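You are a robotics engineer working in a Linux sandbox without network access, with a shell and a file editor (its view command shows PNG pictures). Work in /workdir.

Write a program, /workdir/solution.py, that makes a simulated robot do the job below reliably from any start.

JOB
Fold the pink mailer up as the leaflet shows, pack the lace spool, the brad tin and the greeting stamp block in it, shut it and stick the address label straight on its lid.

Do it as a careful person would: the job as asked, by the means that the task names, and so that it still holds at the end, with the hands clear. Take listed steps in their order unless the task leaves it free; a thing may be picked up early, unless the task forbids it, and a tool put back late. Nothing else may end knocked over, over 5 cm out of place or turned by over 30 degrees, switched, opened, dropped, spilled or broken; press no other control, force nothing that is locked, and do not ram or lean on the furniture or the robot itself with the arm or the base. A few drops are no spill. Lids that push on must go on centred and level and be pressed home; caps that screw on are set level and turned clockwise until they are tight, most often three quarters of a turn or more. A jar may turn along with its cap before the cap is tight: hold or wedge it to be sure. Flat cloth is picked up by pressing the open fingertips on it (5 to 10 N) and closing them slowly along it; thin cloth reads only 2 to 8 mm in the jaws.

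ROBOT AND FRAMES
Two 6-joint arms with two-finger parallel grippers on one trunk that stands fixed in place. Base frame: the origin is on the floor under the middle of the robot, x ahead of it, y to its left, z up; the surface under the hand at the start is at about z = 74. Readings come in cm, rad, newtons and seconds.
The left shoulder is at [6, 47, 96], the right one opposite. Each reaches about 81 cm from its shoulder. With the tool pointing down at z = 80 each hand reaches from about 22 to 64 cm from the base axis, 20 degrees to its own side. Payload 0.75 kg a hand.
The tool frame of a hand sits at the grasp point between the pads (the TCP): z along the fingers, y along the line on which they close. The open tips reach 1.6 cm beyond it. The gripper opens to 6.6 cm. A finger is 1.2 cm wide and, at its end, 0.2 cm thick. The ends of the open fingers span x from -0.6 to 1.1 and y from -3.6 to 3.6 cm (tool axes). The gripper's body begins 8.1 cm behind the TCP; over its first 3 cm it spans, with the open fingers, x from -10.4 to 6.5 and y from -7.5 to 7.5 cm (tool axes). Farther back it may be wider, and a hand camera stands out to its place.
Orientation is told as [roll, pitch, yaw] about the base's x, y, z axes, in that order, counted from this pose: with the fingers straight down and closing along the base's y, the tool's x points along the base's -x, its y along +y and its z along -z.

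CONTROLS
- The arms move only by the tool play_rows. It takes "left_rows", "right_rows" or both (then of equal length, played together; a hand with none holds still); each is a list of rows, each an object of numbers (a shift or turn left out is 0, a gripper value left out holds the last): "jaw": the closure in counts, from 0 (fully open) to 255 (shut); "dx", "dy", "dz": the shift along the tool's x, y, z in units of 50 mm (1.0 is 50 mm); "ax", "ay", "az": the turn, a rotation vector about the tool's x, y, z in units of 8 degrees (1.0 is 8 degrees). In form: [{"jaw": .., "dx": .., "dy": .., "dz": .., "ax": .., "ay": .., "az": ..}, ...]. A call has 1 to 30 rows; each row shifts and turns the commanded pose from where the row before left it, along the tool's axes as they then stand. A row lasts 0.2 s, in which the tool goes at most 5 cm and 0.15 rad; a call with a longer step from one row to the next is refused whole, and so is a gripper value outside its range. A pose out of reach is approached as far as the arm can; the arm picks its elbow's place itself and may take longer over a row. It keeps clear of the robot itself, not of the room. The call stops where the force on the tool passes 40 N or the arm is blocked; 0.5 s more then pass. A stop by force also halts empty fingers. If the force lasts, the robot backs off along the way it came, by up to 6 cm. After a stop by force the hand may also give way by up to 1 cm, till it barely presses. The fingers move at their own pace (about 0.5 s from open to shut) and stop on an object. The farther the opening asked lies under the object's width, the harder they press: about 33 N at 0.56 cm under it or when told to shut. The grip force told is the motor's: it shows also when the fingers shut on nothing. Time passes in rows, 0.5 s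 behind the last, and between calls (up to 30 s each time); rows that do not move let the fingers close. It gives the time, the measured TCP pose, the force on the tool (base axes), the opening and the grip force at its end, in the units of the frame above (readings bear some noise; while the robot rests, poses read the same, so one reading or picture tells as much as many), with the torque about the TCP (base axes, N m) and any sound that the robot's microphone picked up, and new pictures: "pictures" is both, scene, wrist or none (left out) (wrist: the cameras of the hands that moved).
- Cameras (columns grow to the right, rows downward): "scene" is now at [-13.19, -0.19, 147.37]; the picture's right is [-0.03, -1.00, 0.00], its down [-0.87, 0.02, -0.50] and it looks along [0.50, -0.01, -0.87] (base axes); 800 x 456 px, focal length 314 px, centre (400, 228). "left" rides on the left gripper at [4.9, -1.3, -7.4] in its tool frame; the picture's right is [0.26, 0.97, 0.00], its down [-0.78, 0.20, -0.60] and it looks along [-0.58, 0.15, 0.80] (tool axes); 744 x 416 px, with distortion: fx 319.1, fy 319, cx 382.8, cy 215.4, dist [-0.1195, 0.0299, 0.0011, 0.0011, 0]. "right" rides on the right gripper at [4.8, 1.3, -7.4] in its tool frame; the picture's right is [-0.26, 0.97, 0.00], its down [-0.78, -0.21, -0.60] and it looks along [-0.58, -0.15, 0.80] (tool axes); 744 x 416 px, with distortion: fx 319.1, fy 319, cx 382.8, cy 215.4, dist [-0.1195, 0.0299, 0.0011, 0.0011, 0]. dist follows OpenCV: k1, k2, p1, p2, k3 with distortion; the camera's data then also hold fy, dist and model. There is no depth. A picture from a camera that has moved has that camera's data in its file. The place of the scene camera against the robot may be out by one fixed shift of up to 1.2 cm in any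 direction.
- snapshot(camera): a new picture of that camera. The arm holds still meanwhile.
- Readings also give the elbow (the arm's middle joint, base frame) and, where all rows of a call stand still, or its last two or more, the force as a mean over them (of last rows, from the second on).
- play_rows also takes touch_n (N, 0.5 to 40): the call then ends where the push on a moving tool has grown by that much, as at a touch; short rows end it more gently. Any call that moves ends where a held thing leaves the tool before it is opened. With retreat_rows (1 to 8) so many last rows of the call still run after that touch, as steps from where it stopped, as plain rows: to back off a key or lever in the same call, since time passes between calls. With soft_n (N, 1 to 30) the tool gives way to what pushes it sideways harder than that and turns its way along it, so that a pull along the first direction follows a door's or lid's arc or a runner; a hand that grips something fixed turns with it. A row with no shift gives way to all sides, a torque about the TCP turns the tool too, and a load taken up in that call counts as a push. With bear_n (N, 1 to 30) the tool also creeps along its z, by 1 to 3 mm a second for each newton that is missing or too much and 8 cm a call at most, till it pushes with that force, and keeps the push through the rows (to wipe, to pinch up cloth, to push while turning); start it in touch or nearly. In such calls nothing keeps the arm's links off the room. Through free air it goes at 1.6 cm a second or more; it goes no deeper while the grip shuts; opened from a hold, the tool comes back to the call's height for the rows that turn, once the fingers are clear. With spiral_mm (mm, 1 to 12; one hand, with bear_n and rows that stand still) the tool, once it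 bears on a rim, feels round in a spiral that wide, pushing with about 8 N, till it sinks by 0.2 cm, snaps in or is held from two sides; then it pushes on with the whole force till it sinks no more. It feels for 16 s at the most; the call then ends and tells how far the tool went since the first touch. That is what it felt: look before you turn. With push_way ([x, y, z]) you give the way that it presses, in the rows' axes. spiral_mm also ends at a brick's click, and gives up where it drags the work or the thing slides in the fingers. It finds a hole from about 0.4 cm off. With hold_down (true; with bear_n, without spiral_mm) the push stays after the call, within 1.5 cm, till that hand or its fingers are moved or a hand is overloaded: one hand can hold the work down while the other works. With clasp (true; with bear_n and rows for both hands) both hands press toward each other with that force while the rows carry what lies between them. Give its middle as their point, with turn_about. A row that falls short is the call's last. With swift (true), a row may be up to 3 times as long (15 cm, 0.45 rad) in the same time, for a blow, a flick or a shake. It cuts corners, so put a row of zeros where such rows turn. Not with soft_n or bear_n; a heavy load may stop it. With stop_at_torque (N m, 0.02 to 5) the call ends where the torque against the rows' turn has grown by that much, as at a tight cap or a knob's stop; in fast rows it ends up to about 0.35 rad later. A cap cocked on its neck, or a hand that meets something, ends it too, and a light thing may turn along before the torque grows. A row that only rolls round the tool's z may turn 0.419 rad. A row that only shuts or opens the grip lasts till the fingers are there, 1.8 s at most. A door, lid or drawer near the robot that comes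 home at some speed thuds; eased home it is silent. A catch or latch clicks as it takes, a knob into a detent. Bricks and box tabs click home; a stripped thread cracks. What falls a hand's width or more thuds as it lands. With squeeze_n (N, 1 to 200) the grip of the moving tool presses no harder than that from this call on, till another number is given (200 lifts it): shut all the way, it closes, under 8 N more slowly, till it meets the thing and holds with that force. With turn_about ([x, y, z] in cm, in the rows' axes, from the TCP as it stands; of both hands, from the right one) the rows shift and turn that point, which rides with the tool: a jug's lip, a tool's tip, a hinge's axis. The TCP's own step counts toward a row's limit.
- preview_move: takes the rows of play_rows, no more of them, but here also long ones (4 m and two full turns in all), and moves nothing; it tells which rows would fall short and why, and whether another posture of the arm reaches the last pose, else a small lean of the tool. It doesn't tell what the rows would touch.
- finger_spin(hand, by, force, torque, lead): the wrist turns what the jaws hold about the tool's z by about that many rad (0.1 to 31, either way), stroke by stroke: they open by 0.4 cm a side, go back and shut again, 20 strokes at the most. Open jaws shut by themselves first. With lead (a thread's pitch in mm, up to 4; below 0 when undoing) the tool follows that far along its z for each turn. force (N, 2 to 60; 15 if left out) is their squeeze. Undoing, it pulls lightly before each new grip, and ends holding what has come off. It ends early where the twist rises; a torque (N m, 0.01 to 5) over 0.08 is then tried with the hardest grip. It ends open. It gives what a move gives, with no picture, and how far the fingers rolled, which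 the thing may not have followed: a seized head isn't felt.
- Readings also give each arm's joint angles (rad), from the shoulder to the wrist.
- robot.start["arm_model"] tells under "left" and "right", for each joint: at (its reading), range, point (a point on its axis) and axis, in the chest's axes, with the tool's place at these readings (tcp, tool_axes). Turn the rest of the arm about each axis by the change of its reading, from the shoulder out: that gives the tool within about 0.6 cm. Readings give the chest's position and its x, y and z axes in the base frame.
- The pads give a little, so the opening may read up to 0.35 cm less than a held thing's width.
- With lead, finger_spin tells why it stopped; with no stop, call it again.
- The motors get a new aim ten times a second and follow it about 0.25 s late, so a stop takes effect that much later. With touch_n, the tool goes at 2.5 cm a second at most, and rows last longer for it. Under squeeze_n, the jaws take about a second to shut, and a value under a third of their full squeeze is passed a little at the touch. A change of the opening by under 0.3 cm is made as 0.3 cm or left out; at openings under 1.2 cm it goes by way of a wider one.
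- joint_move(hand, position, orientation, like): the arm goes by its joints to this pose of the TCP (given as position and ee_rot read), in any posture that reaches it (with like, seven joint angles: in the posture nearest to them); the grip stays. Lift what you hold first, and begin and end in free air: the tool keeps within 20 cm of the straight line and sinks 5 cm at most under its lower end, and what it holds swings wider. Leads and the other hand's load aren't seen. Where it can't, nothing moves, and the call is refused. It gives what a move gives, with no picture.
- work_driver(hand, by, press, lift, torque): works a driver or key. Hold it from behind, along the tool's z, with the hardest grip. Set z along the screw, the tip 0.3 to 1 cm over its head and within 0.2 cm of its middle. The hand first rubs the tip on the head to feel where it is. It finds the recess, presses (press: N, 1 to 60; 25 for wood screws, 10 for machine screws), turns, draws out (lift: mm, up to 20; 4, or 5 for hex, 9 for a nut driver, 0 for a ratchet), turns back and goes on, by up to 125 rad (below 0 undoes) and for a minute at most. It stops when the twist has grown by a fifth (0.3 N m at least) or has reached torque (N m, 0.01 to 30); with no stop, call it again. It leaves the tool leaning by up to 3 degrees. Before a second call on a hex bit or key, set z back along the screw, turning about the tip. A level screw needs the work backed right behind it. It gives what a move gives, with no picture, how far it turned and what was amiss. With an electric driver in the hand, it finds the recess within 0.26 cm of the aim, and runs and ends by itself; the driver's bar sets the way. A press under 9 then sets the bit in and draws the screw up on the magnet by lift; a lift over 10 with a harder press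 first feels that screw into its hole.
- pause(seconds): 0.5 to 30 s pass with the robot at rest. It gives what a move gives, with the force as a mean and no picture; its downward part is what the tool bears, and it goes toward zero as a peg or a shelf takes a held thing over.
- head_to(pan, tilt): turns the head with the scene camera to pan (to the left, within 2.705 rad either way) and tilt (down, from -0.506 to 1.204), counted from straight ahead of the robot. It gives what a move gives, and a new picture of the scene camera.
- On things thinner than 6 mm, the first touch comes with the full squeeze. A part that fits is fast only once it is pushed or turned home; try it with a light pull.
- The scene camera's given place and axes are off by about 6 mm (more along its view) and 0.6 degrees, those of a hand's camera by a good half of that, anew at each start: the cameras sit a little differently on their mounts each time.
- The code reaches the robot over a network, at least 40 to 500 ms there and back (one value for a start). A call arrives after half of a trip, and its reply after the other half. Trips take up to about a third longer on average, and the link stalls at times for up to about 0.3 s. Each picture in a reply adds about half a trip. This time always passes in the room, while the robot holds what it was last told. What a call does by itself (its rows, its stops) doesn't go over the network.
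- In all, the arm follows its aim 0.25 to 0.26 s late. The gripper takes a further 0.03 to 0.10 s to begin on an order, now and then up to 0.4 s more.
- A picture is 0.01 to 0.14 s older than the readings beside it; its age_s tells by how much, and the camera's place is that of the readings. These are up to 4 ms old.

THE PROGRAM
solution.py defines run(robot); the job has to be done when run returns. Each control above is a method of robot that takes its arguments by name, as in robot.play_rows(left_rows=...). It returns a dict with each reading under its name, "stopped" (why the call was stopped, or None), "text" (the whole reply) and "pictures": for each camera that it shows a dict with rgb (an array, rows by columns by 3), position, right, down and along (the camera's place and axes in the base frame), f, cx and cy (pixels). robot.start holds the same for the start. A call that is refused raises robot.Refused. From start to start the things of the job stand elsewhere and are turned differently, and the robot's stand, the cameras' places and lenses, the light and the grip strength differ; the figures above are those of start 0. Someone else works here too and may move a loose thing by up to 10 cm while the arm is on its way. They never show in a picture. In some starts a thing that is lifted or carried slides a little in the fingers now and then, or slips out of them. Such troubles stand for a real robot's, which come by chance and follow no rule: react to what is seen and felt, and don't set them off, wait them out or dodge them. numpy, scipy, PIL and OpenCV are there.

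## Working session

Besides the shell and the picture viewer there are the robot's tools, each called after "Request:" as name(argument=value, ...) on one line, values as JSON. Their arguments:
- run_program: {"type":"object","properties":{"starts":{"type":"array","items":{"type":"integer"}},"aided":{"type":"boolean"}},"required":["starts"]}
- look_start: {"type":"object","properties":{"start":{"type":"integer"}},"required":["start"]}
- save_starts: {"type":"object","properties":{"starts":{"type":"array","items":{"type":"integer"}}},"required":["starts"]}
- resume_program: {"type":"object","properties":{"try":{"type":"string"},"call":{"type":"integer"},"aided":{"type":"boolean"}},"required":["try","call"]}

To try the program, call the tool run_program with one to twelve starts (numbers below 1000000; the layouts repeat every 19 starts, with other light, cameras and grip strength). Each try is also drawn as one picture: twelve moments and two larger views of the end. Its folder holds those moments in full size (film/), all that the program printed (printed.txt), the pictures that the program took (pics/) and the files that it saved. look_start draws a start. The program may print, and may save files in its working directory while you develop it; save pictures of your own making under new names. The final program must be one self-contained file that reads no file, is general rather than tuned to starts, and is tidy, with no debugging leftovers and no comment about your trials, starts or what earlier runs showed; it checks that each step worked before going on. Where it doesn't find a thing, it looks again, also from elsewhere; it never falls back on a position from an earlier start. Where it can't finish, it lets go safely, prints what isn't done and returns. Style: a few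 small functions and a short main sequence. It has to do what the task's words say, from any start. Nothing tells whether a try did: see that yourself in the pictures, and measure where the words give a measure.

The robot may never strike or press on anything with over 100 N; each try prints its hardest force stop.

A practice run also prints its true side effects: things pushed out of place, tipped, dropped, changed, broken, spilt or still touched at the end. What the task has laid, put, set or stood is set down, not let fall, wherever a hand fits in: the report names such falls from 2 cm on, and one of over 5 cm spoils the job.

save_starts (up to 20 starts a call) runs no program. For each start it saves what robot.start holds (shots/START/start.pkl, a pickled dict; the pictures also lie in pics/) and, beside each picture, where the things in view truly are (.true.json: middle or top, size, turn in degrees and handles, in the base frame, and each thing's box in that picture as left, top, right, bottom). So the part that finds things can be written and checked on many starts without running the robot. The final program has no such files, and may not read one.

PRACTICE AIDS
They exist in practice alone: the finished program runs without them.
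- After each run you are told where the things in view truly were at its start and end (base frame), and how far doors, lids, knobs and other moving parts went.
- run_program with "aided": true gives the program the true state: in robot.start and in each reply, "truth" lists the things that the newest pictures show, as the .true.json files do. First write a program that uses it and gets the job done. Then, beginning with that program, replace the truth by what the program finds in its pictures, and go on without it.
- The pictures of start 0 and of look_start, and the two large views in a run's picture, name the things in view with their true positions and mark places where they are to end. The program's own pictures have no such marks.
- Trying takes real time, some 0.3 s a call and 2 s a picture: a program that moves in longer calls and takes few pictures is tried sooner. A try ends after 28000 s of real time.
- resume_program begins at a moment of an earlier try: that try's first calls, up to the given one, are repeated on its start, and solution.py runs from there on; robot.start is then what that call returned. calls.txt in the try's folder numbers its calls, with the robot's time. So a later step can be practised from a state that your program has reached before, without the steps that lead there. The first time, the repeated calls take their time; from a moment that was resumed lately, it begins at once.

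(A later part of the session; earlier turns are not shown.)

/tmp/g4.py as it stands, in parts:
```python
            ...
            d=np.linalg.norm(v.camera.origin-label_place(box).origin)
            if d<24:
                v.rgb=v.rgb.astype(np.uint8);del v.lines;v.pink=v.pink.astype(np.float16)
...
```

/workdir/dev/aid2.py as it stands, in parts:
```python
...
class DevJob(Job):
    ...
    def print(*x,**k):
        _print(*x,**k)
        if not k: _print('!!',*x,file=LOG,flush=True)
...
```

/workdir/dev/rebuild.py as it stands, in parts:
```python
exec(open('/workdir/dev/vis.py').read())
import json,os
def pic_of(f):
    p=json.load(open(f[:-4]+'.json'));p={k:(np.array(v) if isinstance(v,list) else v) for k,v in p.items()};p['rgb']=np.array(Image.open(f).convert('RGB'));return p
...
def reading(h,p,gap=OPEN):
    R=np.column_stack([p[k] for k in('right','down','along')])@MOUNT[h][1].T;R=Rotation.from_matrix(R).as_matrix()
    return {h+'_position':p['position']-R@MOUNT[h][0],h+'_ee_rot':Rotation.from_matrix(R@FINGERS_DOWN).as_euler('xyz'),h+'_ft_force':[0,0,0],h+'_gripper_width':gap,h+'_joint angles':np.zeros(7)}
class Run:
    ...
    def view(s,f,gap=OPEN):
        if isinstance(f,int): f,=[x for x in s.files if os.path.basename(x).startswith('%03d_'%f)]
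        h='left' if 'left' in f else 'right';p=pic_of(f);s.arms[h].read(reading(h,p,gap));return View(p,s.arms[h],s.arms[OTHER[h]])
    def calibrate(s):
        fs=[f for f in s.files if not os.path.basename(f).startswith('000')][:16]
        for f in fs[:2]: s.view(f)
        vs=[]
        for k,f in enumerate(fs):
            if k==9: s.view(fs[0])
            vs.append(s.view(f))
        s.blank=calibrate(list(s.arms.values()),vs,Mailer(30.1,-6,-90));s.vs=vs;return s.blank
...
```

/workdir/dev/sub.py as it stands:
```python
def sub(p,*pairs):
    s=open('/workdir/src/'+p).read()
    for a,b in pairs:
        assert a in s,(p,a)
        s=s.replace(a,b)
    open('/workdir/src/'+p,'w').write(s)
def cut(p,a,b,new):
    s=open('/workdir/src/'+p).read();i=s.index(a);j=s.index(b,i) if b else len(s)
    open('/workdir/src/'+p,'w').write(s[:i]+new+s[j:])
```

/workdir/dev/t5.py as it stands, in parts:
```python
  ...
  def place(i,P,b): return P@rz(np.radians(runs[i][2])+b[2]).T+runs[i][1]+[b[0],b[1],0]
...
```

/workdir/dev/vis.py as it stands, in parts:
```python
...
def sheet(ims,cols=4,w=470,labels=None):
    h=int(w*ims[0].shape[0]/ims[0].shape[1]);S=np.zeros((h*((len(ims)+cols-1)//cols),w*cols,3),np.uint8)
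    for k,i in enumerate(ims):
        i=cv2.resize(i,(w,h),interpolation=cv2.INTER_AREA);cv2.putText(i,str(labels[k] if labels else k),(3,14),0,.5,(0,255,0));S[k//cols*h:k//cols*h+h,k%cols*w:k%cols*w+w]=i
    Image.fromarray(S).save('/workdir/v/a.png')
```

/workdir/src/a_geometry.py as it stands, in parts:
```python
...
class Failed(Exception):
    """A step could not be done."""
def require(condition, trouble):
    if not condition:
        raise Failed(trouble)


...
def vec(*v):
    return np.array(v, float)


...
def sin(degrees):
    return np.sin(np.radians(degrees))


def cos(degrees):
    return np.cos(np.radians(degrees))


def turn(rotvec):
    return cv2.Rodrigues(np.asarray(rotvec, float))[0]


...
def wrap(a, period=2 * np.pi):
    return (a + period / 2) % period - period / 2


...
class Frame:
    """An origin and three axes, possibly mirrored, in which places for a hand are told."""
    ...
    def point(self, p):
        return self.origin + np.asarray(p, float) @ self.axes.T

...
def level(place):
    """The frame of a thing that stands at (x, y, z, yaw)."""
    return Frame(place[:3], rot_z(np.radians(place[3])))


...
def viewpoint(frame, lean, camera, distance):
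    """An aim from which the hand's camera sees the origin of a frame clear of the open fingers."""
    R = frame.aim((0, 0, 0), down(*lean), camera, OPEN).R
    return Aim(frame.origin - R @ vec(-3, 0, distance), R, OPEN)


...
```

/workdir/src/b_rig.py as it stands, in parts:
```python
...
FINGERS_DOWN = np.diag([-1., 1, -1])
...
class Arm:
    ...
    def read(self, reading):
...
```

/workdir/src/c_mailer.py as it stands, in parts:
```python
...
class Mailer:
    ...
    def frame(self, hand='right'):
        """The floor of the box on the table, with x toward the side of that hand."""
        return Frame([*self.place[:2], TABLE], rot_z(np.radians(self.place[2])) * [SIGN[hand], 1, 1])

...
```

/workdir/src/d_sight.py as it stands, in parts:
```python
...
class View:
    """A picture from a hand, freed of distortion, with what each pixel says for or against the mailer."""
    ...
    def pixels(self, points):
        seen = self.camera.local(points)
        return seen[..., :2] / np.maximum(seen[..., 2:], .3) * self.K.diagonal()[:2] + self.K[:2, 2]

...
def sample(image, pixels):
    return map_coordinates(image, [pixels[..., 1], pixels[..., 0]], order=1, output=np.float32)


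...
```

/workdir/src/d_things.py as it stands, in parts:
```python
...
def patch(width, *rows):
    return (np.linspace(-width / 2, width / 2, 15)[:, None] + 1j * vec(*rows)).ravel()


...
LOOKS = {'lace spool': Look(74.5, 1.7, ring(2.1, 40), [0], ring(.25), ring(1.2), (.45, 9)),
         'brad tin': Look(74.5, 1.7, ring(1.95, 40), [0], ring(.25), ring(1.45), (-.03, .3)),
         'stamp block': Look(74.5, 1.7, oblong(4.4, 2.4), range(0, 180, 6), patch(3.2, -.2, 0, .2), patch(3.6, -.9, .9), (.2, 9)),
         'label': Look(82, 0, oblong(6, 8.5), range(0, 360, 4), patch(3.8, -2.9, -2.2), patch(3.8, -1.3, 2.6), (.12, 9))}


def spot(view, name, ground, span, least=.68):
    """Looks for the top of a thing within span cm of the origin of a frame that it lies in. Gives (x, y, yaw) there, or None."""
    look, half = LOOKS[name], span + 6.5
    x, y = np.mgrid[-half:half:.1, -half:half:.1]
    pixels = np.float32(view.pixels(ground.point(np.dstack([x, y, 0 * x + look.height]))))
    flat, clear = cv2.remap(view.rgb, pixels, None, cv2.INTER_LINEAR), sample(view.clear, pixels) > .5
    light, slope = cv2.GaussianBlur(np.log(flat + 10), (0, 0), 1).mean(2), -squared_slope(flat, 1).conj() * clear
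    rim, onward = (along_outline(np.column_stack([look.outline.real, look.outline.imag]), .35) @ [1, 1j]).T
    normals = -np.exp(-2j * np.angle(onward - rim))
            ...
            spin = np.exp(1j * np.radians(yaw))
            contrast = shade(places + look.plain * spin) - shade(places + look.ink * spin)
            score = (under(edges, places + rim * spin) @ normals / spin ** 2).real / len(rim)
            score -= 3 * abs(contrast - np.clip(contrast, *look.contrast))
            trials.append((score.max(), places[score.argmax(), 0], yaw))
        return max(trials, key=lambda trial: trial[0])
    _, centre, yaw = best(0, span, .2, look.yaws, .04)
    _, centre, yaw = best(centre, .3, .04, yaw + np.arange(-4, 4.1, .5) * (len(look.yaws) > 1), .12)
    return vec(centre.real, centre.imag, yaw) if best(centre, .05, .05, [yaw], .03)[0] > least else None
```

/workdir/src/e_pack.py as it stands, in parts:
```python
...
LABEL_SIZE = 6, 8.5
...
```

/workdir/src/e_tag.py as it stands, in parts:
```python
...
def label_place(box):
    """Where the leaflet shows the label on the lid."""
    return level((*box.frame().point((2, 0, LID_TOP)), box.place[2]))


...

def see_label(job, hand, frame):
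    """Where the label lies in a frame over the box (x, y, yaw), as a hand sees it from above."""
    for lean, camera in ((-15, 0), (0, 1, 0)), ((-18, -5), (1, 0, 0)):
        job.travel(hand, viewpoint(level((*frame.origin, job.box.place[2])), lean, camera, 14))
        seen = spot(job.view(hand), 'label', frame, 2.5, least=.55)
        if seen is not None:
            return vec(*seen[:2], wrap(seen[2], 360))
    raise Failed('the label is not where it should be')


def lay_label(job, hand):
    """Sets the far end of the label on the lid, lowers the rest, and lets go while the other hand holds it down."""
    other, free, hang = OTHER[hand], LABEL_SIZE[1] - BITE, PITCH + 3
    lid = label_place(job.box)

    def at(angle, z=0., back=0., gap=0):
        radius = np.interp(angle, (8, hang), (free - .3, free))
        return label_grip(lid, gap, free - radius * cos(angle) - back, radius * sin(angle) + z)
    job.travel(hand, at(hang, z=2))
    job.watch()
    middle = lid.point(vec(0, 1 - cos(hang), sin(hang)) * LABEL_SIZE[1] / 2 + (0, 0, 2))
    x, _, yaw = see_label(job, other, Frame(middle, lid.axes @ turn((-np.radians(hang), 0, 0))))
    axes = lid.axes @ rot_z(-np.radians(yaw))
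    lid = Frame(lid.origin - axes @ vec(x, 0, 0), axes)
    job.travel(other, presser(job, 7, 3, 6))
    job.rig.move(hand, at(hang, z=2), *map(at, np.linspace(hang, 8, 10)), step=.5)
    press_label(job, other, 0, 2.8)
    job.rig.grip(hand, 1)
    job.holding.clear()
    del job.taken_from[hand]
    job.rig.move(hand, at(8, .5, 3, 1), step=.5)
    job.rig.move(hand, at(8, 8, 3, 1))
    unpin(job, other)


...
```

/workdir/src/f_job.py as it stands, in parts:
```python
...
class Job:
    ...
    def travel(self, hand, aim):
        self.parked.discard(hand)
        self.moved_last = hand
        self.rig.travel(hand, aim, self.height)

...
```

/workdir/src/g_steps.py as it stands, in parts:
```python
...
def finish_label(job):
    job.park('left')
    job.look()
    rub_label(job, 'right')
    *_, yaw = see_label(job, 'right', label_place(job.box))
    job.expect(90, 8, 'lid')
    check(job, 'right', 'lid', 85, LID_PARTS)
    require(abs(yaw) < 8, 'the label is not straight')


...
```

```bash
cd /workdir; rm -r /tmp/lab; sed -i 's/if d<24:/if d<29 and v.camera.origin[1]-box.place[1]>-14:/' /tmp/g4.py
(OMP_NUM_THREADS=1 timeout 560 python3 /tmp/g4.py $(cat /tmp/l1) > /tmp/o1 2>&1 & OMP_NUM_THREADS=1 timeout 560 python3 /tmp/g4.py $(cat /tmp/l2) > /tmp/o2 2>&1; wait); cat /tmp/o1 /tmp/o2 | awk '{print $1, NF}' | tr '\n' ';'; grep -n "def sample" -A6 src/*.py; grep -n "LABEL_SIZE" src/*.py | head -3
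```

```text
093_start57 8;093_start58 8;093_start59 8;093_start60 8;093_start61 8;093_start62 8;093_start63 8;093_start64 8;093_start65 8;093_start66 8;093_start69 8;093_start72 8;096_start67 8;096_start68 8;096_start70 8;096_start71 8;096_start73 8;096_start74 8;096_start75 8;096_start76 8;096_start79 8;096_start82 7;096_start83 8;096_start88 8;102_start101 8;102_start106 8;102_start109 8;102_start77 8;102_start78 8;102_start80 8;102_start81 8;102_start84 7;102_start85 8;102_start91 8;102_start94 7;102_start95 8;110_start114 9;110_start115 8;110_start116 10;110_start117 8;110_start118 8;110_start119 9;110_start120 9;110_start121 8;110_start122 10;110_start123 8;110_start124 9;110_start132 8;src/d_sight.py:87:def sample(image, pixels):
src/d_sight.py-88-    return map_coordinates(image, [pixels[..., 1], pixels[..., 0]], order=1, output=np.float32)
src/d_sight.py-89-
src/d_sight.py-90-
src/d_sight.py-91-def squared_slope(rgb, blur):
src/d_sight.py-92-    """The slope of a picture's brightness as complex numbers, squared so that both signs of a line count alike."""
src/d_sight.py-93-    light = cv2.GaussianBlur(np.log(rgb + 10), (0, 0), blur)
src/e_pack.py:10:LABEL_SIZE = 6, 8.5
src/e_pack.py:24:    return [(BASE, (-2, 0, 78), (40, 200, 10.6)), (feeder, (0, 4.05, -4), (12, 11.8, 8)), (feeder, (0, 0, 0), (*LABEL_SIZE, .4)),
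src/e_tag.py:10:    return frame.aim((0, y + BITE - LABEL_SIZE[1] / 2, z), (0, cos(PITCH), -sin(PITCH)), (-1, 0, 0), gap)
```

```bash
cd /workdir; python3 - <<'E'
exec(open('dev/sub.py').read())
sub('e_tag.py',
('''def see_label(job, hand, frame):
    """Where the label lies in a frame over the box (x, y, yaw), as a hand sees it from above."""
    for lean, camera in ((-15, 0), (0, 1, 0)), ((-18, -5), (1, 0, 0)):
        job.travel(hand, viewpoint(level((*frame.origin, job.box.place[2])), lean, camera, 14))
        seen = spot(job.view(hand), 'label', frame, 2.5, least=.55)
        if seen is not None:
            return vec(*seen[:2], wrap(seen[2], 360))
    raise Failed('the label is not where it should be')
''','''def match_label(view, frame):
    """Matches the label's outline against the pink lid, since glare can hide its print. Gives score, x and yaw in a frame."""
    x, y = np.mgrid[-90:91, -90:91] / 10
    pink = cv2.GaussianBlur(sample(view.votes, view.pixels(frame.point(np.dstack([x, y, 0 * x])))), (0, 0), 1)
    trials = []
    for yaw in np.arange(-20, 20.1, .5):
        turned = (x + 1j * y)[25:-25, 25:-25] * np.exp(-1j * np.radians(yaw))
        outside = np.maximum(abs(turned.real) - LABEL_SIZE[0] / 2, abs(turned.imag) - LABEL_SIZE[1] / 2)
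        weights = np.float32(np.sin(np.pi * np.clip(outside / .8, -1, 1)))
        scores = cv2.matchTemplate(pink, weights / abs(weights).sum(), cv2.TM_CCORR).max(1)
        trials.append((scores.max(), (scores.argmax() - 25) / 10, yaw))
    return max(trials)


def see_label(job, hand, frame):
    """How far aside and how crooked the label lies in a frame over the box, as a hand sees it; None if it is not there."""
    for lean, camera in ((-15, 0), (0, 1, 0)), ((-18, -5), (1, 0, 0)):
        job.travel(hand, viewpoint(level((*frame.origin, job.box.place[2])), lean, camera, 14))
        score, x, yaw = match_label(job.view(hand), frame)
        if score > .4:
            return x, yaw
    return None
'''))
E
cat > /tmp/g5.py <<'E'
exec(open('/workdir/dev/vis.py').read())
import os
def hangframe(box,hang=45):
    lid=label_place(box)
    middle = lid.point(vec(0, 1 - cos(hang), sin(hang)) * LABEL_SIZE[1] / 2 + (0, 0, 2))
    return Frame(middle, lid.axes @ turn((-np.radians(hang), 0, 0)))
for f in sorted(glob.glob('/tmp/lab/*.pkl')):
    box,keep=pickle.load(open(f,'rb'))
    s=os.path.basename(f)[:-4].replace('_start',' ')
    for name,v in keep:
        v.rgb=v.rgb.astype(np.float32)
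        dh=np.linalg.norm(v.camera.origin-label_place(box).origin)
        last=name==keep[-1][0] and s[4:] not in('116','122')
        fr=label_place(box) if last else hangframe(box)
        t=time.time();n=match_label(v,fr);t=time.time()-t
        o=spot(v,'label',fr,2.5,.5)
        s+=' | %s %.2f x%5.1f a%5.1f '%('F' if last else 'H',*n)+('(d %4.1f %4.1f)'%(n[1]-o[0],n[2]-wrap(o[2],360)) if o is not None else '(none)')
    print(s)
print(t)
E
python3 /tmp/g5.py
```

```text
093 57 | H 0.66 x  0.1 a  1.0 (d  0.0  0.0) | F 0.94 x -0.5 a  1.5 (d -0.0  0.0)
093 58 | H 0.58 x  0.5 a -1.0 (d -0.0 -1.0) | F 0.91 x  0.1 a  1.5 (d  0.1 -0.5)
093 59 | H 0.61 x  0.2 a  0.0 (d -0.0  0.0) | F 0.94 x  0.0 a  0.0 (d -0.0 -0.5)
093 60 | H 0.62 x  0.1 a  0.0 (d -0.0 -0.5) | F 0.94 x  0.0 a  1.0 (d -0.0  0.0)
093 61 | H 0.62 x  0.2 a  0.0 (d  0.1 -1.0) | F 0.94 x -0.1 a  1.5 (d -0.0  0.0)
093 62 | H 0.64 x  0.8 a  0.0 (d -0.0  0.0) | F 0.94 x  0.1 a  2.0 (d -0.0  0.0)
093 63
093 64 | H 0.64 x  0.4 a -1.0 (d  0.0 -0.5) | F 0.93 x -0.2 a  1.0 (d  0.0  0.5)
093 65 | H 0.65 x  0.5 a -1.0 (d  0.1  0.0) | F 0.91 x -0.2 a  1.5 (d -0.0  0.5)
093 66 | H 0.60 x  0.8 a  0.0 (d -0.0  0.0) | F 0.92 x -0.4 a  1.5 (d  0.0  0.0)
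093 69 | H 0.62 x  0.4 a  0.0 (d -0.0  0.0) | F 0.94 x -0.3 a  1.5 (d -0.1 -0.5)
093 72 | H 0.61 x  1.5 a -1.5 (d  0.0  0.0) | F 0.93 x -0.1 a  1.5 (d  0.1 -0.5)
096 67 | H 0.62 x  0.7 a  0.0 (d  0.0  0.0) | F 0.86 x -0.3 a  1.5 (d  0.0  0.5)
096 68 | H 0.53 x  1.4 a  0.0 (d  0.0  0.0) | F 0.88 x  0.0 a  1.5 (d -0.0  0.0)
096 70 | H 0.58 x  0.0 a  0.0 (d  0.1 -0.5) | F 0.85 x  0.0 a  2.0 (d -0.0  0.0)
096 71 | H 0.64 x  0.2 a  0.0 (d -0.0  0.0) | F 0.94 x -0.2 a  1.5 (d -0.0  0.0)
096 73 | H 0.62 x  0.2 a -1.0 (d -0.0 -0.5) | F 0.92 x  0.0 a  0.0 (d  0.0 -0.5)
096 74 | H 0.62 x  0.0 a  0.0 (d -0.0  0.0) | F 0.93 x  0.0 a  2.0 (d  0.0  0.0)
096 75 | H 0.64 x  1.2 a  0.0 (d -0.0  0.0) | F 0.93 x -0.3 a  1.0 (d -0.0  0.0)
096 76 | H 0.60 x  0.1 a  0.0 (d -0.0 -0.5) | F 0.94 x -0.6 a  1.5 (d  0.0  0.0)
096 79 | H 0.64 x  0.1 a  0.0 (d -0.0  0.0) | F 0.92 x  0.1 a  1.5 (d  0.1  0.5)
096 83 | H 0.65 x  0.0 a  0.0 (d  0.1  0.5) | F 0.92 x  0.0 a  1.5 (d  0.0 -0.5)
096 88 | H 0.58 x  0.0 a  0.0 (d -0.0  0.0) | F 0.94 x -0.1 a  1.5 (d -0.0  0.0)
102 101 | H 0.61 x -0.1 a -1.0 (d -0.0 -0.5) | F 0.93 x  0.1 a  1.0 (d  0.1  0.5)
102 106 | H 0.62 x  1.1 a  0.0 (d  0.0  0.5) | F 0.94 x -0.2 a  2.0 (d  0.0  0.0)
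102 109 | H 0.63 x  0.6 a  0.0 (d  0.1  1.0) | F 0.94 x -0.3 a  1.5 (d  0.1  1.0)
102 77 | H 0.62 x  0.7 a -1.0 (d  0.0 -1.0) | F 0.88 x  0.0 a  1.0 (d  0.0  0.5)
102 78 | H 0.61 x  0.5 a  0.0 (d -0.0  0.0) | F 0.94 x -0.4 a  1.5 (d -0.0  0.0)
102 80 | H 0.47 x  0.1 a  1.5 (d  0.0  0.0) | F 0.91 x  0.1 a  2.5 (d -0.1  0.0)
102 81 | H 0.64 x  0.4 a -1.0 (d -0.0  0.0) | F 0.93 x  0.0 a  1.0 (d  0.0  0.5)
102 84
102 85 | H 0.63 x  0.7 a -1.0 (d  0.1  0.0) | F 0.93 x -0.3 a  1.5 (d  0.0  0.0)
102 91 | H 0.62 x  1.1 a -1.5 (d  0.0  0.0) | F 0.94 x -0.3 a  0.0 (d -0.0  0.0)
102 94
102 95 | H 0.61 x  0.0 a  0.0 (d -0.0  0.0) | F 0.93 x -0.2 a  2.0 (d -0.0  0.0)
110 114 | H 0.57 x -0.3 a  0.0 (d  0.0  0.0) | F 0.89 x -0.2 a  1.5 (d -0.0 -0.5)
110 115 | H 0.46 x  0.3 a  0.0 (d -0.0 -0.5) | F 0.92 x -0.2 a  1.5 (d -0.0  0.0)
110 116 | H 0.61 x  0.8 a  0.0 (none) | H 0.61 x  0.4 a  0.0 (d  0.0 -1.5) | H 0.63 x  0.7 a  0.0 (none) | F 0.45 x -0.4 a -3.0 (none)
110 117 | H 0.61 x  0.1 a -1.0 (d  0.0 -1.0) | F 0.89 x -0.4 a  1.5 (d -0.0  1.0)
110 118 | H 0.64 x  0.0 a  0.0 (d -0.0  0.0) | F 0.90 x  0.0 a  0.0 (d -0.0 -0.5)
110 119 | H 0.61 x  0.9 a -1.0 (d -0.0 -1.0) | F 0.94 x  0.0 a  0.0 (d -0.0  0.0)
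110 120 | H 0.63 x -0.7 a  0.0 (d -0.0 -1.0) | F 0.94 x  0.4 a  0.0 (d  0.0  0.5)
110 121 | H 0.59 x  0.6 a -1.5 (d -0.0 -1.5) | F 0.93 x -0.2 a  1.5 (d -0.0  0.0)
110 122 | H 0.58 x  0.3 a  1.0 (none) | H 0.62 x  0.5 a  0.0 (none) | H 0.63 x  0.4 a  1.0 (none) | F 0.43 x -0.5 a -4.0 (none)
110 123 | H 0.63 x  0.3 a  0.0 (d  0.0  0.0) | F 0.91 x -0.3 a  1.5 (d  0.1  0.5)
110 124 | H 0.61 x  0.3 a  0.0 (d  0.1 -0.5) | F 0.91 x  0.1 a  1.5 (d  0.0  0.5)
110 132 | H 0.64 x  0.1 a  0.0 (d -0.0  0.0) | F 0.94 x -0.1 a  2.0 (d -0.0 -0.5)
0.11429762840270996
```

```bash
cd /workdir; python3 - <<'E'
exec(open('dev/sub.py').read())
sub('e_tag.py',('if score > .4:','if score > .35:'),
('''    x, _, yaw = see_label(job, other, Frame(middle, lid.axes @ turn((-np.radians(hang), 0, 0))))
''','''    seen = see_label(job, other, Frame(middle, lid.axes @ turn((-np.radians(hang), 0, 0))))
    if seen is None:
        job.holding.clear()
        raise Failed('the label does not hang from the fingers as it should')
    x, yaw = seen
'''))
sub('g_steps.py',('''    *_, yaw = see_label(job, 'right', label_place(job.box))
''','''    seen = see_label(job, 'right', label_place(job.box))
'''),('''require(abs(yaw) < 8, 'the label is not straight')''','''require(seen and abs(seen[1]) < 8, 'the label does not lie straight on the lid')'''))
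E
cat src/e_pack.py; grep -n "def viewpoint" -A8 src/*.py
```

```text
# ---------------------------------------------------------------- packing

Item = namedtuple('Item', 'size berth lean')
ITEMS = {'stamp block': Item((4.4, 2.4, 1.7), (0, -2.1), 5),
         'brad tin': Item((4, 4, 1.7), (3.5, 1.4), 19),
         'lace spool': Item((4.2, 4.2, 1.7), (-3.5, 1.4), 19)}
Grip = namedtuple('Grip', 'width depth spin lean rise')
LABEL_SIZE = 6, 8.5
GRIP_HEIGHT = .45
LEANS_AND_RISES = (0, 3), (15, 3), (-15, 3), (30, 3), (-30, 3), (15, 1), (30, 1), (-30, 1), (37, 1), (-40, 1)


def clearance(points, blocks):
    """The distance between some points and the nearest of some blocks (frame, middle, size)."""
    beyond = [abs(frame.local(points) - middle) - np.divide(size, 2) for frame, middle, size in blocks]
    return min((np.linalg.norm(np.maximum(b, 0), axis=1) + np.minimum(b.max(1), 0)).min() for b in beyond)


def obstacles(job, but):
    """The robot's deck, the feeder with its label, the mailer's panels, and the things to be packed."""
    feeder = level(job.things['label'])
    return [(BASE, (-2, 0, 78), (40, 200, 10.6)), (feeder, (0, 4.05, -4), (12, 11.8, 8)), (feeder, (0, 0, 0), (*LABEL_SIZE, .4)),
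            *((job.box.panel(name), (*(c.min(0) + c.max(0)) / 2, 0), (*np.ptp(c, axis=0), CARD))
              for name, c in CORNERS.items() if name != 'base'),
            *((level(job.things[name]), (0, 0, .85), ITEMS[name].size) for name in ITEMS if name != but and name in job.things)]


def item_grip(place, lean, gap=0):
    return level(place).aim((0, 0, GRIP_HEIGHT), down(y=lean), (0, 1, 0), gap)


def way_out(job, name, grip, gap):
    """The way from a grip: straight up at first, then slanting as the hand leans, then up again."""
    aim = item_grip(job.things[name] + vec(0, 0, 0, grip.spin), grip.lean, gap)
    over = shifted(aim, z=grip.rise)
    clear = drawn_back(over, 7.5 - grip.rise)
    return aim, over, clear, shifted(clear, z=4)


def room(job, name, grip):
    """The least distance from other things that the hand keeps on its way to a grip, and what it takes on the way back."""
    way, size = way_out(job, name, grip, grip.width + 2), ITEMS[name].size
    hand = np.vstack([*hand_parts(way[0].gap), *hand_parts(grip.width)[:2]]) @ way[0].R.T
    thing = level(job.things[name]).point(np.mgrid[-.4:.4:3j, -.4:.4:3j, 0:1:2j].reshape(3, -1).T * size) - way[0].p
    stops = np.vstack([np.linspace(a.p, b.p, 4, endpoint=False) for a, b in zip(way, way[1:])])[:, None]
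    return clearance(np.vstack([*stops + hand, *stops[2:] + thing]), obstacles(job, name))


def best_grip(job, hand, name):
    """How to take a thing: as it is to be set down if that leaves the hand room, else leaning more."""
    arm, ((width, depth, _), _, usual), choices = job.rig.arms[hand], ITEMS[name], []
    for lean, rise in np.add(LEANS_AND_RISES, (usual, 0)):
        for spin in range(0, 360, 20 if depth == width else 90) if abs(lean) < 43 else ():
            grip = Grip(*((depth, width) if spin % 180 else (width, depth)), spin, lean, rise)
            joints = [arm.joints(aim) for aim in way_out(job, name, grip, 0)[::3]]
            if all(q is not None for q in joints):
                safety = np.interp(room(job, name, grip), (-1, .3, 1.3), (-6, .3, 1.3))
                choices.append((safety - .1 * abs(joints[0][5]) - .2 * (width - grip.width), grip))
        if choices and max(choices)[0] > .7:
            break
    require(choices, f'the {name} is out of reach')
    return max(choices)[1]


def holds(job, hand, grip):
    return abs(job.rig.arms[hand].gap - grip.width + .1) < .6


def pick(job, hand, name):
    """Looks at a thing once more from just above, takes it by its sides and lifts it. Gives the grip."""
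    grip, known = best_grip(job, hand, name), job.things[name]
    job.travel(hand, way_out(job, name, grip, OPEN)[2])
    if job.glance(hand, name, known, 2):
        job.things[name][3] = known[3] + wrap(job.things[name][3] - known[3], 180)
    aim, over, *_ = way_out(job, name, grip, grip.width + 2)
    job.rig.move(hand, over, free=True)
    require(job.rig.move(hand, aim, step=.5, touch_n=25), f'the fingers do not get round the {name}')
    job.rig.grip(hand, 0, squeeze=15)
    require(holds(job, hand, grip), f'the fingers missed the {name}')
    job.taken_from[hand], *onward = way_out(job, name, grip, 0)
    job.rig.move(hand, *onward)
    return grip


def stow(job, hand, name, grip):
    """Sets the thing in the hand down on its place in the box, edge first if it was taken with an unusual lean."""
    floor, (_, berth, usual) = job.box.frame(), ITEMS[name]
    dip = grip.depth / 2 * abs(sin(grip.lean - usual))

    def at(x, y, z, gap=0):
        return item_grip((*floor.point((x, y, z + dip)), job.box.place[2]), usual, gap)
    gate = SIGN[hand] * 26, -2, 12
    job.travel(hand, at(*gate))
    if holds(job, hand, grip):
        job.watch()
    for z, step in (9, 1.5), (1.2, 1.5), (.1, .3):
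        if holds(job, hand, grip):
            job.rig.move(hand, at(*berth, z), step=step)
    held = holds(job, hand, grip)
    del job.taken_from[hand]
    job.rig.grip(hand, grip.width + 1)
    job.rig.move(hand, raised(hand, job.rig.arms[hand].aim, 9), at(*gate, grip.width + 1))
    require(held, f'the {name} has slipped from the fingers')
    job.things[name] = vec(*floor.point((*berth, CARD)), job.box.place[2])


def lies_in_box(job, hand, name):
    """Looks whether a thing that got away has landed in the box."""
    floor = job.box.frame().point((0, 0, CARD))
    job.travel(hand, viewpoint(level((*floor, 0)), (0, 20 * SIGN[hand]), (0, 1, 0), 25))
    return job.glance(hand, name, floor, 7)
src/a_geometry.py:147:def viewpoint(frame, lean, camera, distance):
src/a_geometry.py-148-    """An aim from which the hand's camera sees the origin of a frame clear of the open fingers."""
src/a_geometry.py-149-    R = frame.aim((0, 0, 0), down(*lean), camera, OPEN).R
src/a_geometry.py-150-    return Aim(frame.origin - R @ vec(-3, 0, distance), R, OPEN)
src/a_geometry.py-151-
src/a_geometry.py-152-
src/a_geometry.py-153-def easy_aim(hand, tip):
src/a_geometry.py-154-    """Shut fingertips at a place, with the hand in the plane of the arm and leaning back toward the shoulder."""
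src/a_geometry.py-155-    away = (tip - shoulder(hand)) * [1, 1, 0]
```

```bash
cd /workdir; cat > /tmp/g6.py <<'E'
exec(open('/workdir/dev/rebuild.py').read())
os.makedirs('/tmp/fnd',exist_ok=True)
for run in sys.argv[1:]:
    run=os.path.basename(run)
    r=Run(run);r.calibrate();keep=[]
    for f in r.files:
        if 'left' not in f: continue
        p=pic_of(f)
        if not(100<p['position'][2]<112 and p['position'][1]>20): continue
        rd=reading('left',p);R=Rotation.from_euler('xyz',rd['left_ee_rot']).as_matrix()@FINGERS_DOWN
        if R[2,2]>-.99: continue
        v=r.view(f);c=rd['left_position']+R@vec(-3,0,25)
        keep.append((os.path.basename(f),p,pickle.dumps(r.arms),c))
    pickle.dump(keep,open(f'/tmp/fnd/{run}.pkl','wb'))
    print(run,[k[0] for k in keep],flush=True)
E
(OMP_NUM_THREADS=1 timeout 560 python3 /tmp/g6.py runs/110_start11* > /tmp/o1 2>&1 & OMP_NUM_THREADS=1 timeout 560 python3 /tmp/g6.py runs/110_start12* runs/110_start132 > /tmp/o2 2>&1; wait); cat /tmp/o1 /tmp/o2 | cut -c1-170
cat > /tmp/g7.py <<'E'
exec(open('/workdir/dev/vis.py').read())
import os
tot={}
ims=[]
for f in sorted(glob.glob('/tmp/fnd/*.pkl')):
    for name,p,arms,c in pickle.load(open(f,'rb')):
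        arms=pickle.loads(arms)
        v=View(p,arms['left'],arms['right'])
        ref={n:spot(v,n,level((*c[:2],LOOKS[n].bottom,0)),13) for n in LOOKS}
        base=np.percentile(p['rgb'],75)
        for target in (245,270,295):
            q=dict(p,rgb=np.uint8(np.clip(p['rgb']*(target/base),0,255)))
            v=View(q,arms['left'],arms['right'])
            if target==270: ims.append(q['rgb'])
            for n in LOOKS:
                if ref[n] is None: continue
                s=spot(v,n,level((*c[:2],LOOKS[n].bottom,0)),13)
                k='miss' if s is None else 'ok' if np.hypot(*(s-ref[n])[:2])<.3 else 'WRONG'
                tot.setdefault((n,target),{}).setdefault(k,0);tot[n,target][k]+=1
for k in sorted(tot): print(k,tot[k])
sheet(ims[1::7][:9],3,480)
E
timeout 400 python3 /tmp/g7.py
```

```text
110_start114 ['000_left.png', '051_left.png', '384_left.png', '387_left.png', '389_left.png', '405_left.png', '422_left.png', '515_left.png']
110_start115 ['000_left.png', '051_left.png', '339_left.png', '341_left.png', '343_left.png', '362_left.png', '379_left.png', '470_left.png']
110_start116 ['000_left.png', '051_left.png', '334_left.png', '336_left.png', '338_left.png', '340_left.png', '358_left.png', '375_left.png', '467_left.png']
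110_start117 ['051_left.png', '054_left.png', '326_left.png', '328_left.png', '330_left.png', '349_left.png', '366_left.png', '457_left.png']
110_start118 ['051_left.png', '338_left.png', '340_left.png', '342_left.png', '359_left.png', '376_left.png', '473_left.png']
110_start119 ['051_left.png', '361_left.png', '363_left.png', '365_left.png', '382_left.png', '399_left.png', '495_left.png']
110_start120 ['051_left.png', '336_left.png', '338_left.png', '340_left.png', '343_left.png', '359_left.png', '376_left.png', '469_left.png']
110_start121 ['000_left.png', '051_left.png', '336_left.png', '338_left.png', '340_left.png', '357_left.png', '374_left.png', '470_left.png']
110_start122 ['000_left.png', '051_left.png', '384_left.png', '386_left.png', '388_left.png', '405_left.png', '421_left.png', '513_left.png']
110_start123 ['051_left.png', '328_left.png', '331_left.png', '333_left.png', '350_left.png', '366_left.png', '460_left.png']
110_start124 ['000_left.png', '051_left.png', '334_left.png', '336_left.png', '338_left.png', '355_left.png', '372_left.png', '464_left.png']
110_start132 ['000_left.png', '050_left.png', '332_left.png', '335_left.png', '337_left.png', '339_left.png', '341_left.png', '343_left.png', '345_left.png', '347_left.pn
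```

```bash
cd /workdir; sed -i "s#for f in sorted(glob.glob('/tmp/fnd/\*.pkl')):#for f in sorted(glob.glob('/tmp/fnd/*.pkl'))[int(sys.argv[1])::2]:#; s#for name,p,arms,c in pickle.load(open(f,'rb')):#for name,p,arms,c in [k for k in pickle.load(open(f,'rb')) if k[0][:3]!='000'][:3]:#; s#(245,270,295)#(255,285)#; s#target==270#target==255#; s#ims\[1::7\]#ims[1::2]#" /tmp/g7.py
(OMP_NUM_THREADS=1 timeout 560 python3 /tmp/g7.py 0 > /tmp/o1 2>&1 & OMP_NUM_THREADS=1 timeout 560 python3 /tmp/g7.py 1 > /tmp/o2 2>&1; wait); cat /tmp/o1 /tmp/o2
```

```text
('brad tin', 255) {'ok': 15}
('brad tin', 285) {'ok': 10, 'miss': 5}
('label', 255) {'ok': 7, 'miss': 11}
('label', 285) {'miss': 15, 'ok': 3}
('lace spool', 255) {'ok': 6, 'miss': 2}
('lace spool', 285) {'ok': 4, 'miss': 4}
('stamp block', 255) {'ok': 16}
('stamp block', 285) {'ok': 16}
('brad tin', 255) {'ok': 15, 'miss': 2}
('brad tin', 285) {'miss': 10, 'ok': 7}
('label', 255) {'ok': 13, 'miss': 4}
('label', 285) {'ok': 2, 'miss': 15}
('lace spool', 255) {'ok': 8, 'miss': 3}
('lace spool', 285) {'ok': 7, 'miss': 4}
('stamp block', 255) {'ok': 13}
('stamp block', 285) {'miss': 2, 'WRONG': 1, 'ok': 10}
```

View /workdir/v/a.png

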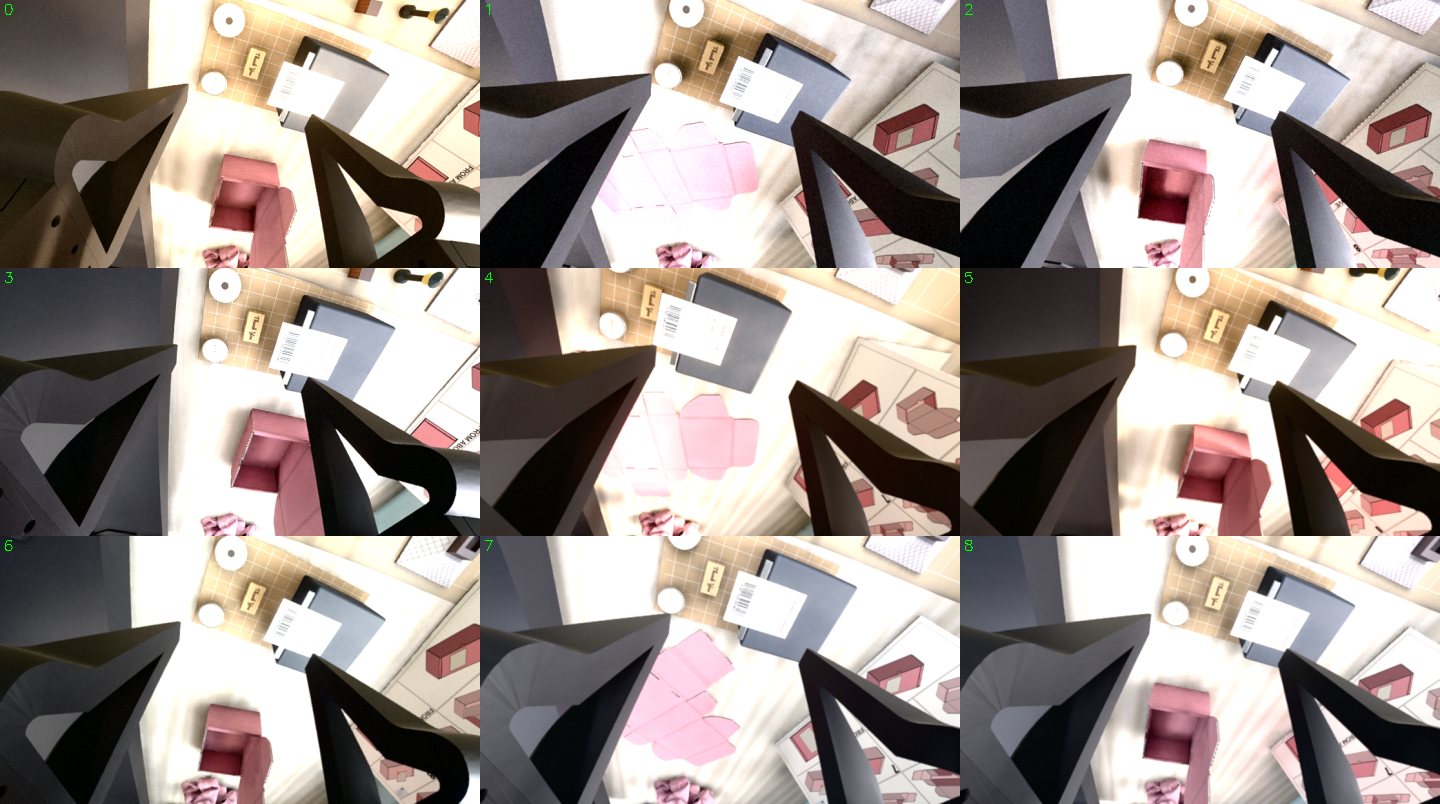

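```bash
cd /workdir; cat > /tmp/g8.py <<'E'
exec(open('/workdir/dev/vis.py').read())
tot={}
LOOKS['soft']=LOOKS['label']._replace(contrast=(.03,9))
for f in sorted(glob.glob('/tmp/fnd/*.pkl'))[int(sys.argv[1])::2]:
    ks=[k for k in pickle.load(open(f,'rb')) if k[0][:3]!='000']
    for name,p,arms,c in (ks[0],ks[2],ks[-1]):
        arms=pickle.loads(arms)
        v=View(p,arms['left'],arms['right']);g=level((*c[:2],82,0))
        ref=spot(v,'label',g,13)
        base=np.percentile(p['rgb'],75)
        for target in (base,255,285):
            q=dict(p,rgb=np.uint8(np.clip(p['rgb']*(target/base),0,255)))
            v=View(q,arms['left'],arms['right'])
            s=spot(v,'soft',g,13)
            if ref is None: k='none' if s is None else 'NEW'
            else: k='miss' if s is None else 'ok' if np.hypot(*(s-ref)[:2])<.3 and abs(wrap(s[2]-ref[2],360))<3 else 'WRONG'
            if k in('WRONG','NEW'): print(f,name,target,s,ref)
            t=0 if target==base else target
            tot.setdefault(t,{}).setdefault(k,0);tot[t][k]+=1
for k in sorted(tot): print(k,tot[k])
E
(OMP_NUM_THREADS=1 timeout 560 python3 /tmp/g8.py 0 > /tmp/o1 2>&1 & OMP_NUM_THREADS=1 timeout 560 python3 /tmp/g8.py 1 > /tmp/o2 2>&1; wait); cat /tmp/o1 /tmp/o2
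```

```text
0 {'ok': 18}
255 {'ok': 15, 'miss': 3}
285 {'ok': 13, 'miss': 5}
0 {'ok': 17, 'none': 1}
255 {'ok': 15, 'none': 1, 'miss': 2}
285 {'ok': 13, 'none': 1, 'miss': 4}
```

```bash
cd /workdir; python3 - <<'E'
exec(open('dev/sub.py').read())
sub('d_things.py',("patch(3.8, -1.3, 2.6), (.12, 9))","patch(3.8, -1.3, 2.6), (.03, 9))"),
("def spot(view, name, ground, span, least=.68):","def spot(view, name, ground, span):"),("[0] > least else None","[0] > .68 else None"))
E
grep -n "least" src/d_things.py src/e_tag.py src/f_job.py; cat src/[a-h]_*.py > solution.py && python3 -c "import solution" && awk 'length>140' solution.py | wc -l && cp solution.py dev/final_111.py; diff dev/final_110.py solution.py
```

```text
0
710c710
<          'label': Look(82, 0, oblong(6, 8.5), range(0, 360, 4), patch(3.8, -2.9, -2.2), patch(3.8, -1.3, 2.6), (.12, 9))}
---
>          'label': Look(82, 0, oblong(6, 8.5), range(0, 360, 4), patch(3.8, -2.9, -2.2), patch(3.8, -1.3, 2.6), (.03, 9))}
713c713
< def spot(view, name, ground, span, least=.68):
---
> def spot(view, name, ground, span):
742c742
<     return vec(centre.real, centre.imag, yaw) if best(centre, .05, .05, [yaw], .03)[0] > least else None
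---
>     return vec(centre.real, centre.imag, yaw) if best(centre, .05, .05, [yaw], .03)[0] > .68 else None
1232a1233,1246
> def match_label(view, frame):
>     """Matches the label's outline against the pink lid, since glare can hide its print. Gives score, x and yaw in a frame."""
>     x, y = np.mgrid[-90:91, -90:91] / 10
>     pink = cv2.GaussianBlur(sample(view.votes, view.pixels(frame.point(np.dstack([x, y, 0 * x])))), (0, 0), 1)
>     trials = []
>     for yaw in np.arange(-20, 20.1, .5):
>         turned = (x + 1j * y)[25:-25, 25:-25] * np.exp(-1j * np.radians(yaw))
>         outside = np.maximum(abs(turned.real) - LABEL_SIZE[0] / 2, abs(turned.imag) - LABEL_SIZE[1] / 2)
>         weights = np.float32(np.sin(np.pi * np.clip(outside / .8, -1, 1)))
>         scores = cv2.matchTemplate(pink, weights / abs(weights).sum(), cv2.TM_CCORR).max(1)
>         trials.append((scores.max(), (scores.argmax() - 25) / 10, yaw))
>     return max(trials)
> 
> 
1234c1248
<     """Where the label lies in a frame over the box (x, y, yaw), as a hand sees it from above."""
---
>     """How far aside and how crooked the label lies in a frame over the box, as a hand sees it; None if it is not there."""
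1237,1240c1251,1254
<         seen = spot(job.view(hand), 'label', frame, 2.5, least=.55)
<         if seen is not None:
<             return vec(*seen[:2], wrap(seen[2], 360))
<     raise Failed('the label is not where it should be')
---
>         score, x, yaw = match_label(job.view(hand), frame)
>         if score > .35:
>             return x, yaw
>     return None
1254c1268,1272
<     x, _, yaw = see_label(job, other, Frame(middle, lid.axes @ turn((-np.radians(hang), 0, 0))))
---
>     seen = see_label(job, other, Frame(middle, lid.axes @ turn((-np.radians(hang), 0, 0))))
>     if seen is None:
>         job.holding.clear()
>         raise Failed('the label does not hang from the fingers as it should')
>     x, yaw = seen
1612c1630
<     *_, yaw = see_label(job, 'right', label_place(job.box))
---
>     seen = see_label(job, 'right', label_place(job.box))
1615c1633
<     require(abs(yaw) < 8, 'the label is not straight')
---
>     require(seen and abs(seen[1]) < 8, 'the label does not lie straight on the lid')
```

Request:
run_program(starts=[116,122])

```text
start 116: the program ran to its end; ended at 1289 s after 487 calls; force stops 2, the hardest at 60 N; side effects: none; picture: runs/111_start116/film.png
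truly, at the start (base frame, cm): pink mailer middle [28.0, -4.6, 74.1], turned -65.0 degrees; lace spool middle [35.7, 33.5, 75.3], turned 82.0 degrees; pink mailer inside top [28.3, -4.4, 74.3], turned -65.0 degrees; brad tin middle [34.3, 24.2, 75.3], turned -98.0 degrees; greeting stamp block middle [40.0, 28.2, 75.3], turned -98.0 degrees; address label middle [46.8, 27.2, 82.0], turned -98.0 degrees; pink mailer back wall middle [36.0, -0.9, 74.1], turned to -0.0 degrees (shut 90.0, open 0.0); pink mailer left back ear middle [31.0, 9.5, 74.1], turned to 0.0 degrees (shut 90.0, open 0.0); pink mailer lid middle [43.8, 2.7, 74.1], turned to -0.0 degrees (shut 90.0, open 0.0); pink mailer left lid wing middle [39.4, 12.3, 74.1], turned to 0.0 degrees (shut 90.0, open 0.0); pink mailer left outer wall middle [22.7, 6.8, 74.1], turned to -0.0 degrees (shut 90.0, open 0.0); brick chimney middle [45.5, 41.5, 75.7], turned -82.0 degrees; label feeder middle [50.8, 26.6, 78.2], turned -98.0 degrees; pink mailer right back ear middle [40.6, -11.4, 74.1], turned to 0.0 degrees (shut 90.0, open 0.0); brown project board middle [44.7, 27.5, 74.2], turned -98.0 degrees; pink mailer left wall top middle [21.3, 9.9, 74.1], turned to 0.0 degrees (shut 90.0, open 0.0)
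truly, at the end (base frame, cm): address label middle [39.2, -2.0, 80.4], turned -90.0 degrees; pink mailer right wall top middle [39.0, -9.4, 80.5], turned to 81.9 degrees (shut 90.0, open 0.0); pink mailer left wall top middle [38.9, 8.7, 80.5], turned to 83.0 degrees (shut 90.0, open 0.0); pink mailer right outer wall middle [39.0, -9.7, 77.3], turned to 89.6 degrees (shut 90.0, open 0.0); label feeder middle [51.0, 26.5, 78.2], turned -98.0 degrees; pink mailer right inner wall middle [39.0, -9.0, 77.4], turned to 97.4 degrees (shut 90.0, open 0.0); pink mailer left outer wall middle [38.9, 9.0, 77.3], turned to 89.6 degrees (shut 90.0, open 0.0); pink mailer right lid wing middle [39.1, -8.0, 78.0], turned to 103.0 degrees (shut 90.0, open 0.0); brown project board middle [45.0, 27.4, 74.2], turned -98.0 degrees; pink mailer left inner wall middle [38.9, 8.3, 77.4], turned to 96.3 degrees (shut 90.0, open 0.0); pink mailer left lid wing middle [39.0, 7.3, 78.0], turned to 103.0 degrees (shut 90.0, open 0.0); pink t-shirt middle [45.8, -40.5, 77.3], its own corners (two of the hem, then the upper outer ends) [[43.4, -43.3, 74.1], [44.4, -37.4, 74.1], [43.3, -31.8, 74.1], [50.4, -45.0, 74.1]], the middle of its top edge [47.2, -37.8, 80.1], 19% lying open; pink mailer lid middle [39.0, -0.4, 80.2], turned to 91.5 degrees (shut 90.0, open 0.0); brick chimney middle [45.5, 41.5, 75.7], turned -82.0 degrees; pink mailer front wall middle [33.3, -0.4, 77.3], turned to 89.4 degrees (shut 90.0, open 0.0); pink mailer tuck flap middle [33.6, -0.4, 77.2], turned to 88.1 degrees (shut 90.0, open 0.0)
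truly, parts that move: pink mailer back wall turns from 90 (shut) to 0 (open) degrees: -0 at the start, -0 to 91.2 on the way, 90.9 at the end; pink mailer left back ear turns from 90 (shut) to 0 (open) degrees: 0 at the start, 0 to 154.1 on the way, 89.5 at the end; pink mailer lid turns from 90 (shut) to 0 (open) degrees: -0 at the start, -1.2 to 91.5 on the way, 91.5 at the end; pink mailer left lid wing turns from 90 (shut) to 0 (open) degrees: 0 at the start, 0 to 172 on the way, 103 at the end; pink mailer left outer wall turns from 90 (shut) to 0 (open) degrees: -0 at the start, -0 to 90.4 on the way, 89.6 at the end; pink mailer right back ear turns from 90 (shut) to 0 (open) degrees: 0 at the start, -0.1 to 155.5 on the way, 89.5 at the end; pink mailer left wall top turns from 90 (shut) to 0 (open) degrees: 0 at the start, 0 to 98.1 on the way, 83 at the end; pink mailer right lid wing turns from 90 (shut) to 0 (open) degrees: 0 at the start, -7.6 to 172 on the way, 103 at the end
The mailer is folded, packed, shut and labelled.

start 122: the program ran to its end; ended at 1159 s after 502 calls; force stops 0; side effects: none; picture: runs/111_start122/film.png
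truly, at the start (base frame, cm): pink mailer middle [26.3, -1.1, 74.1], turned -110.0 degrees; lace spool middle [30.7, 39.5, 75.3], turned 84.0 degrees; pink mailer inside top [26.7, -1.3, 74.3], turned -110.0 degrees; brad tin middle [29.7, 30.1, 75.3], turned -96.0 degrees; greeting stamp block middle [35.1, 34.3, 75.3], turned -96.0 degrees; address label middle [41.9, 33.5, 82.0], turned -96.0 degrees; pink mailer back wall middle [34.6, -4.1, 74.1], turned to -0.0 degrees (shut 90.0, open 0.0); pink mailer left back ear middle [38.4, 6.7, 74.1], turned to 0.0 degrees (shut 90.0, open 0.0); pink mailer lid middle [42.7, -7.1, 74.1], turned to -0.0 degrees (shut 90.0, open 0.0); pink mailer left lid wing middle [46.4, 2.8, 74.1], turned to 0.0 degrees (shut 90.0, open 0.0); pink mailer left outer wall middle [30.6, 10.6, 74.1], turned to -0.0 degrees (shut 90.0, open 0.0); pink mailer right back ear middle [30.6, -14.9, 74.1], turned to 0.0 degrees (shut 90.0, open 0.0); pink mailer left wall top middle [31.8, 13.9, 74.1], turned to 0.0 degrees (shut 90.0, open 0.0); pink mailer right lid wing middle [39.2, -17.0, 74.1], turned to 0.0 degrees (shut 90.0, open 0.0); pink mailer front wall middle [18.1, 1.9, 74.1], turned to 0.0 degrees (shut 90.0, open 0.0); pink mailer tuck flap middle [50.5, -9.9, 74.1], turned to -0.0 degrees (shut 90.0, open 0.0)
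truly, at the end (base frame, cm): address label middle [40.4, -0.9, 80.4], turned -89.0 degrees; pink mailer left wall top middle [40.3, 9.8, 80.5], turned to 81.4 degrees (shut 90.0, open 0.0); pink mailer right wall top middle [40.5, -8.2, 80.4], turned to 92.0 degrees (shut 90.0, open 0.0); pink mailer left outer wall middle [40.3, 10.2, 77.3], turned to 89.6 degrees (shut 90.0, open 0.0); label feeder middle [46.0, 33.1, 78.2], turned -96.0 degrees; pink mailer left inner wall middle [40.3, 9.5, 77.5], turned to 97.8 degrees (shut 90.0, open 0.0); pink mailer left lid wing middle [40.4, 8.5, 78.0], turned to 102.8 degrees (shut 90.0, open 0.0); pink t-shirt middle [40.8, -35.5, 77.1], its own corners (two of the hem, then the upper outer ends) [[38.4, -38.3, 74.1], [39.5, -32.4, 74.1], [37.9, -23.7, 74.8], [45.4, -40.0, 74.1]], the middle of its top edge [42.2, -33.3, 79.9], 20% lying open; pink mailer right outer wall middle [40.5, -8.5, 77.3], turned to 89.6 degrees (shut 90.0, open 0.0); pink mailer right inner wall middle [40.5, -7.8, 77.3], turned to 87.3 degrees (shut 90.0, open 0.0); pink mailer right lid wing middle [40.6, -6.9, 77.9], turned to 102.8 degrees (shut 90.0, open 0.0); brown project board middle [39.9, 33.7, 74.2], turned -96.0 degrees; pink mailer lid middle [40.4, 0.8, 80.2], turned to 91.5 degrees (shut 90.0, open 0.0); pink mailer front wall middle [34.7, 0.7, 77.3], turned to 89.4 degrees (shut 90.0, open 0.0); pink mailer tuck flap middle [35.0, 0.7, 77.2], turned to 88.1 degrees (shut 90.0, open 0.0); pink mailer back wall middle [46.0, 0.9, 77.3], turned to 90.9 degrees (shut 90.0, open 0.0)
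truly, parts that move: pink mailer back wall turns from 90 (shut) to 0 (open) degrees: -0 at the start, -0 to 91.2 on the way, 90.9 at the end; pink mailer left back ear turns from 90 (shut) to 0 (open) degrees: 0 at the start, 0 to 152.9 on the way, 89.5 at the end; pink mailer lid turns from 90 (shut) to 0 (open) degrees: -0 at the start, -0.5 to 91.5 on the way, 91.5 at the end; pink mailer left lid wing turns from 90 (shut) to 0 (open) degrees: 0 at the start, 0 to 172 on the way, 102.8 at the end; pink mailer left outer wall turns from 90 (shut) to 0 (open) degrees: -0 at the start, -0 to 90.4 on the way, 89.6 at the end; pink mailer right back ear turns from 90 (shut) to 0 (open) degrees: 0 at the start, -0.1 to 156.3 on the way, 89.5 at the end; pink mailer left wall top turns from 90 (shut) to 0 (open) degrees: 0 at the start, 0 to 98.2 on the way, 81.4 at the end; pink mailer right lid wing turns from 90 (shut) to 0 (open) degrees: 0 at the start, -12.3 to 172 on the way, 102.8 at the end
packing the brad tin: the fingers missed the brad tin
The mailer is folded, packed, shut and labelled.
```

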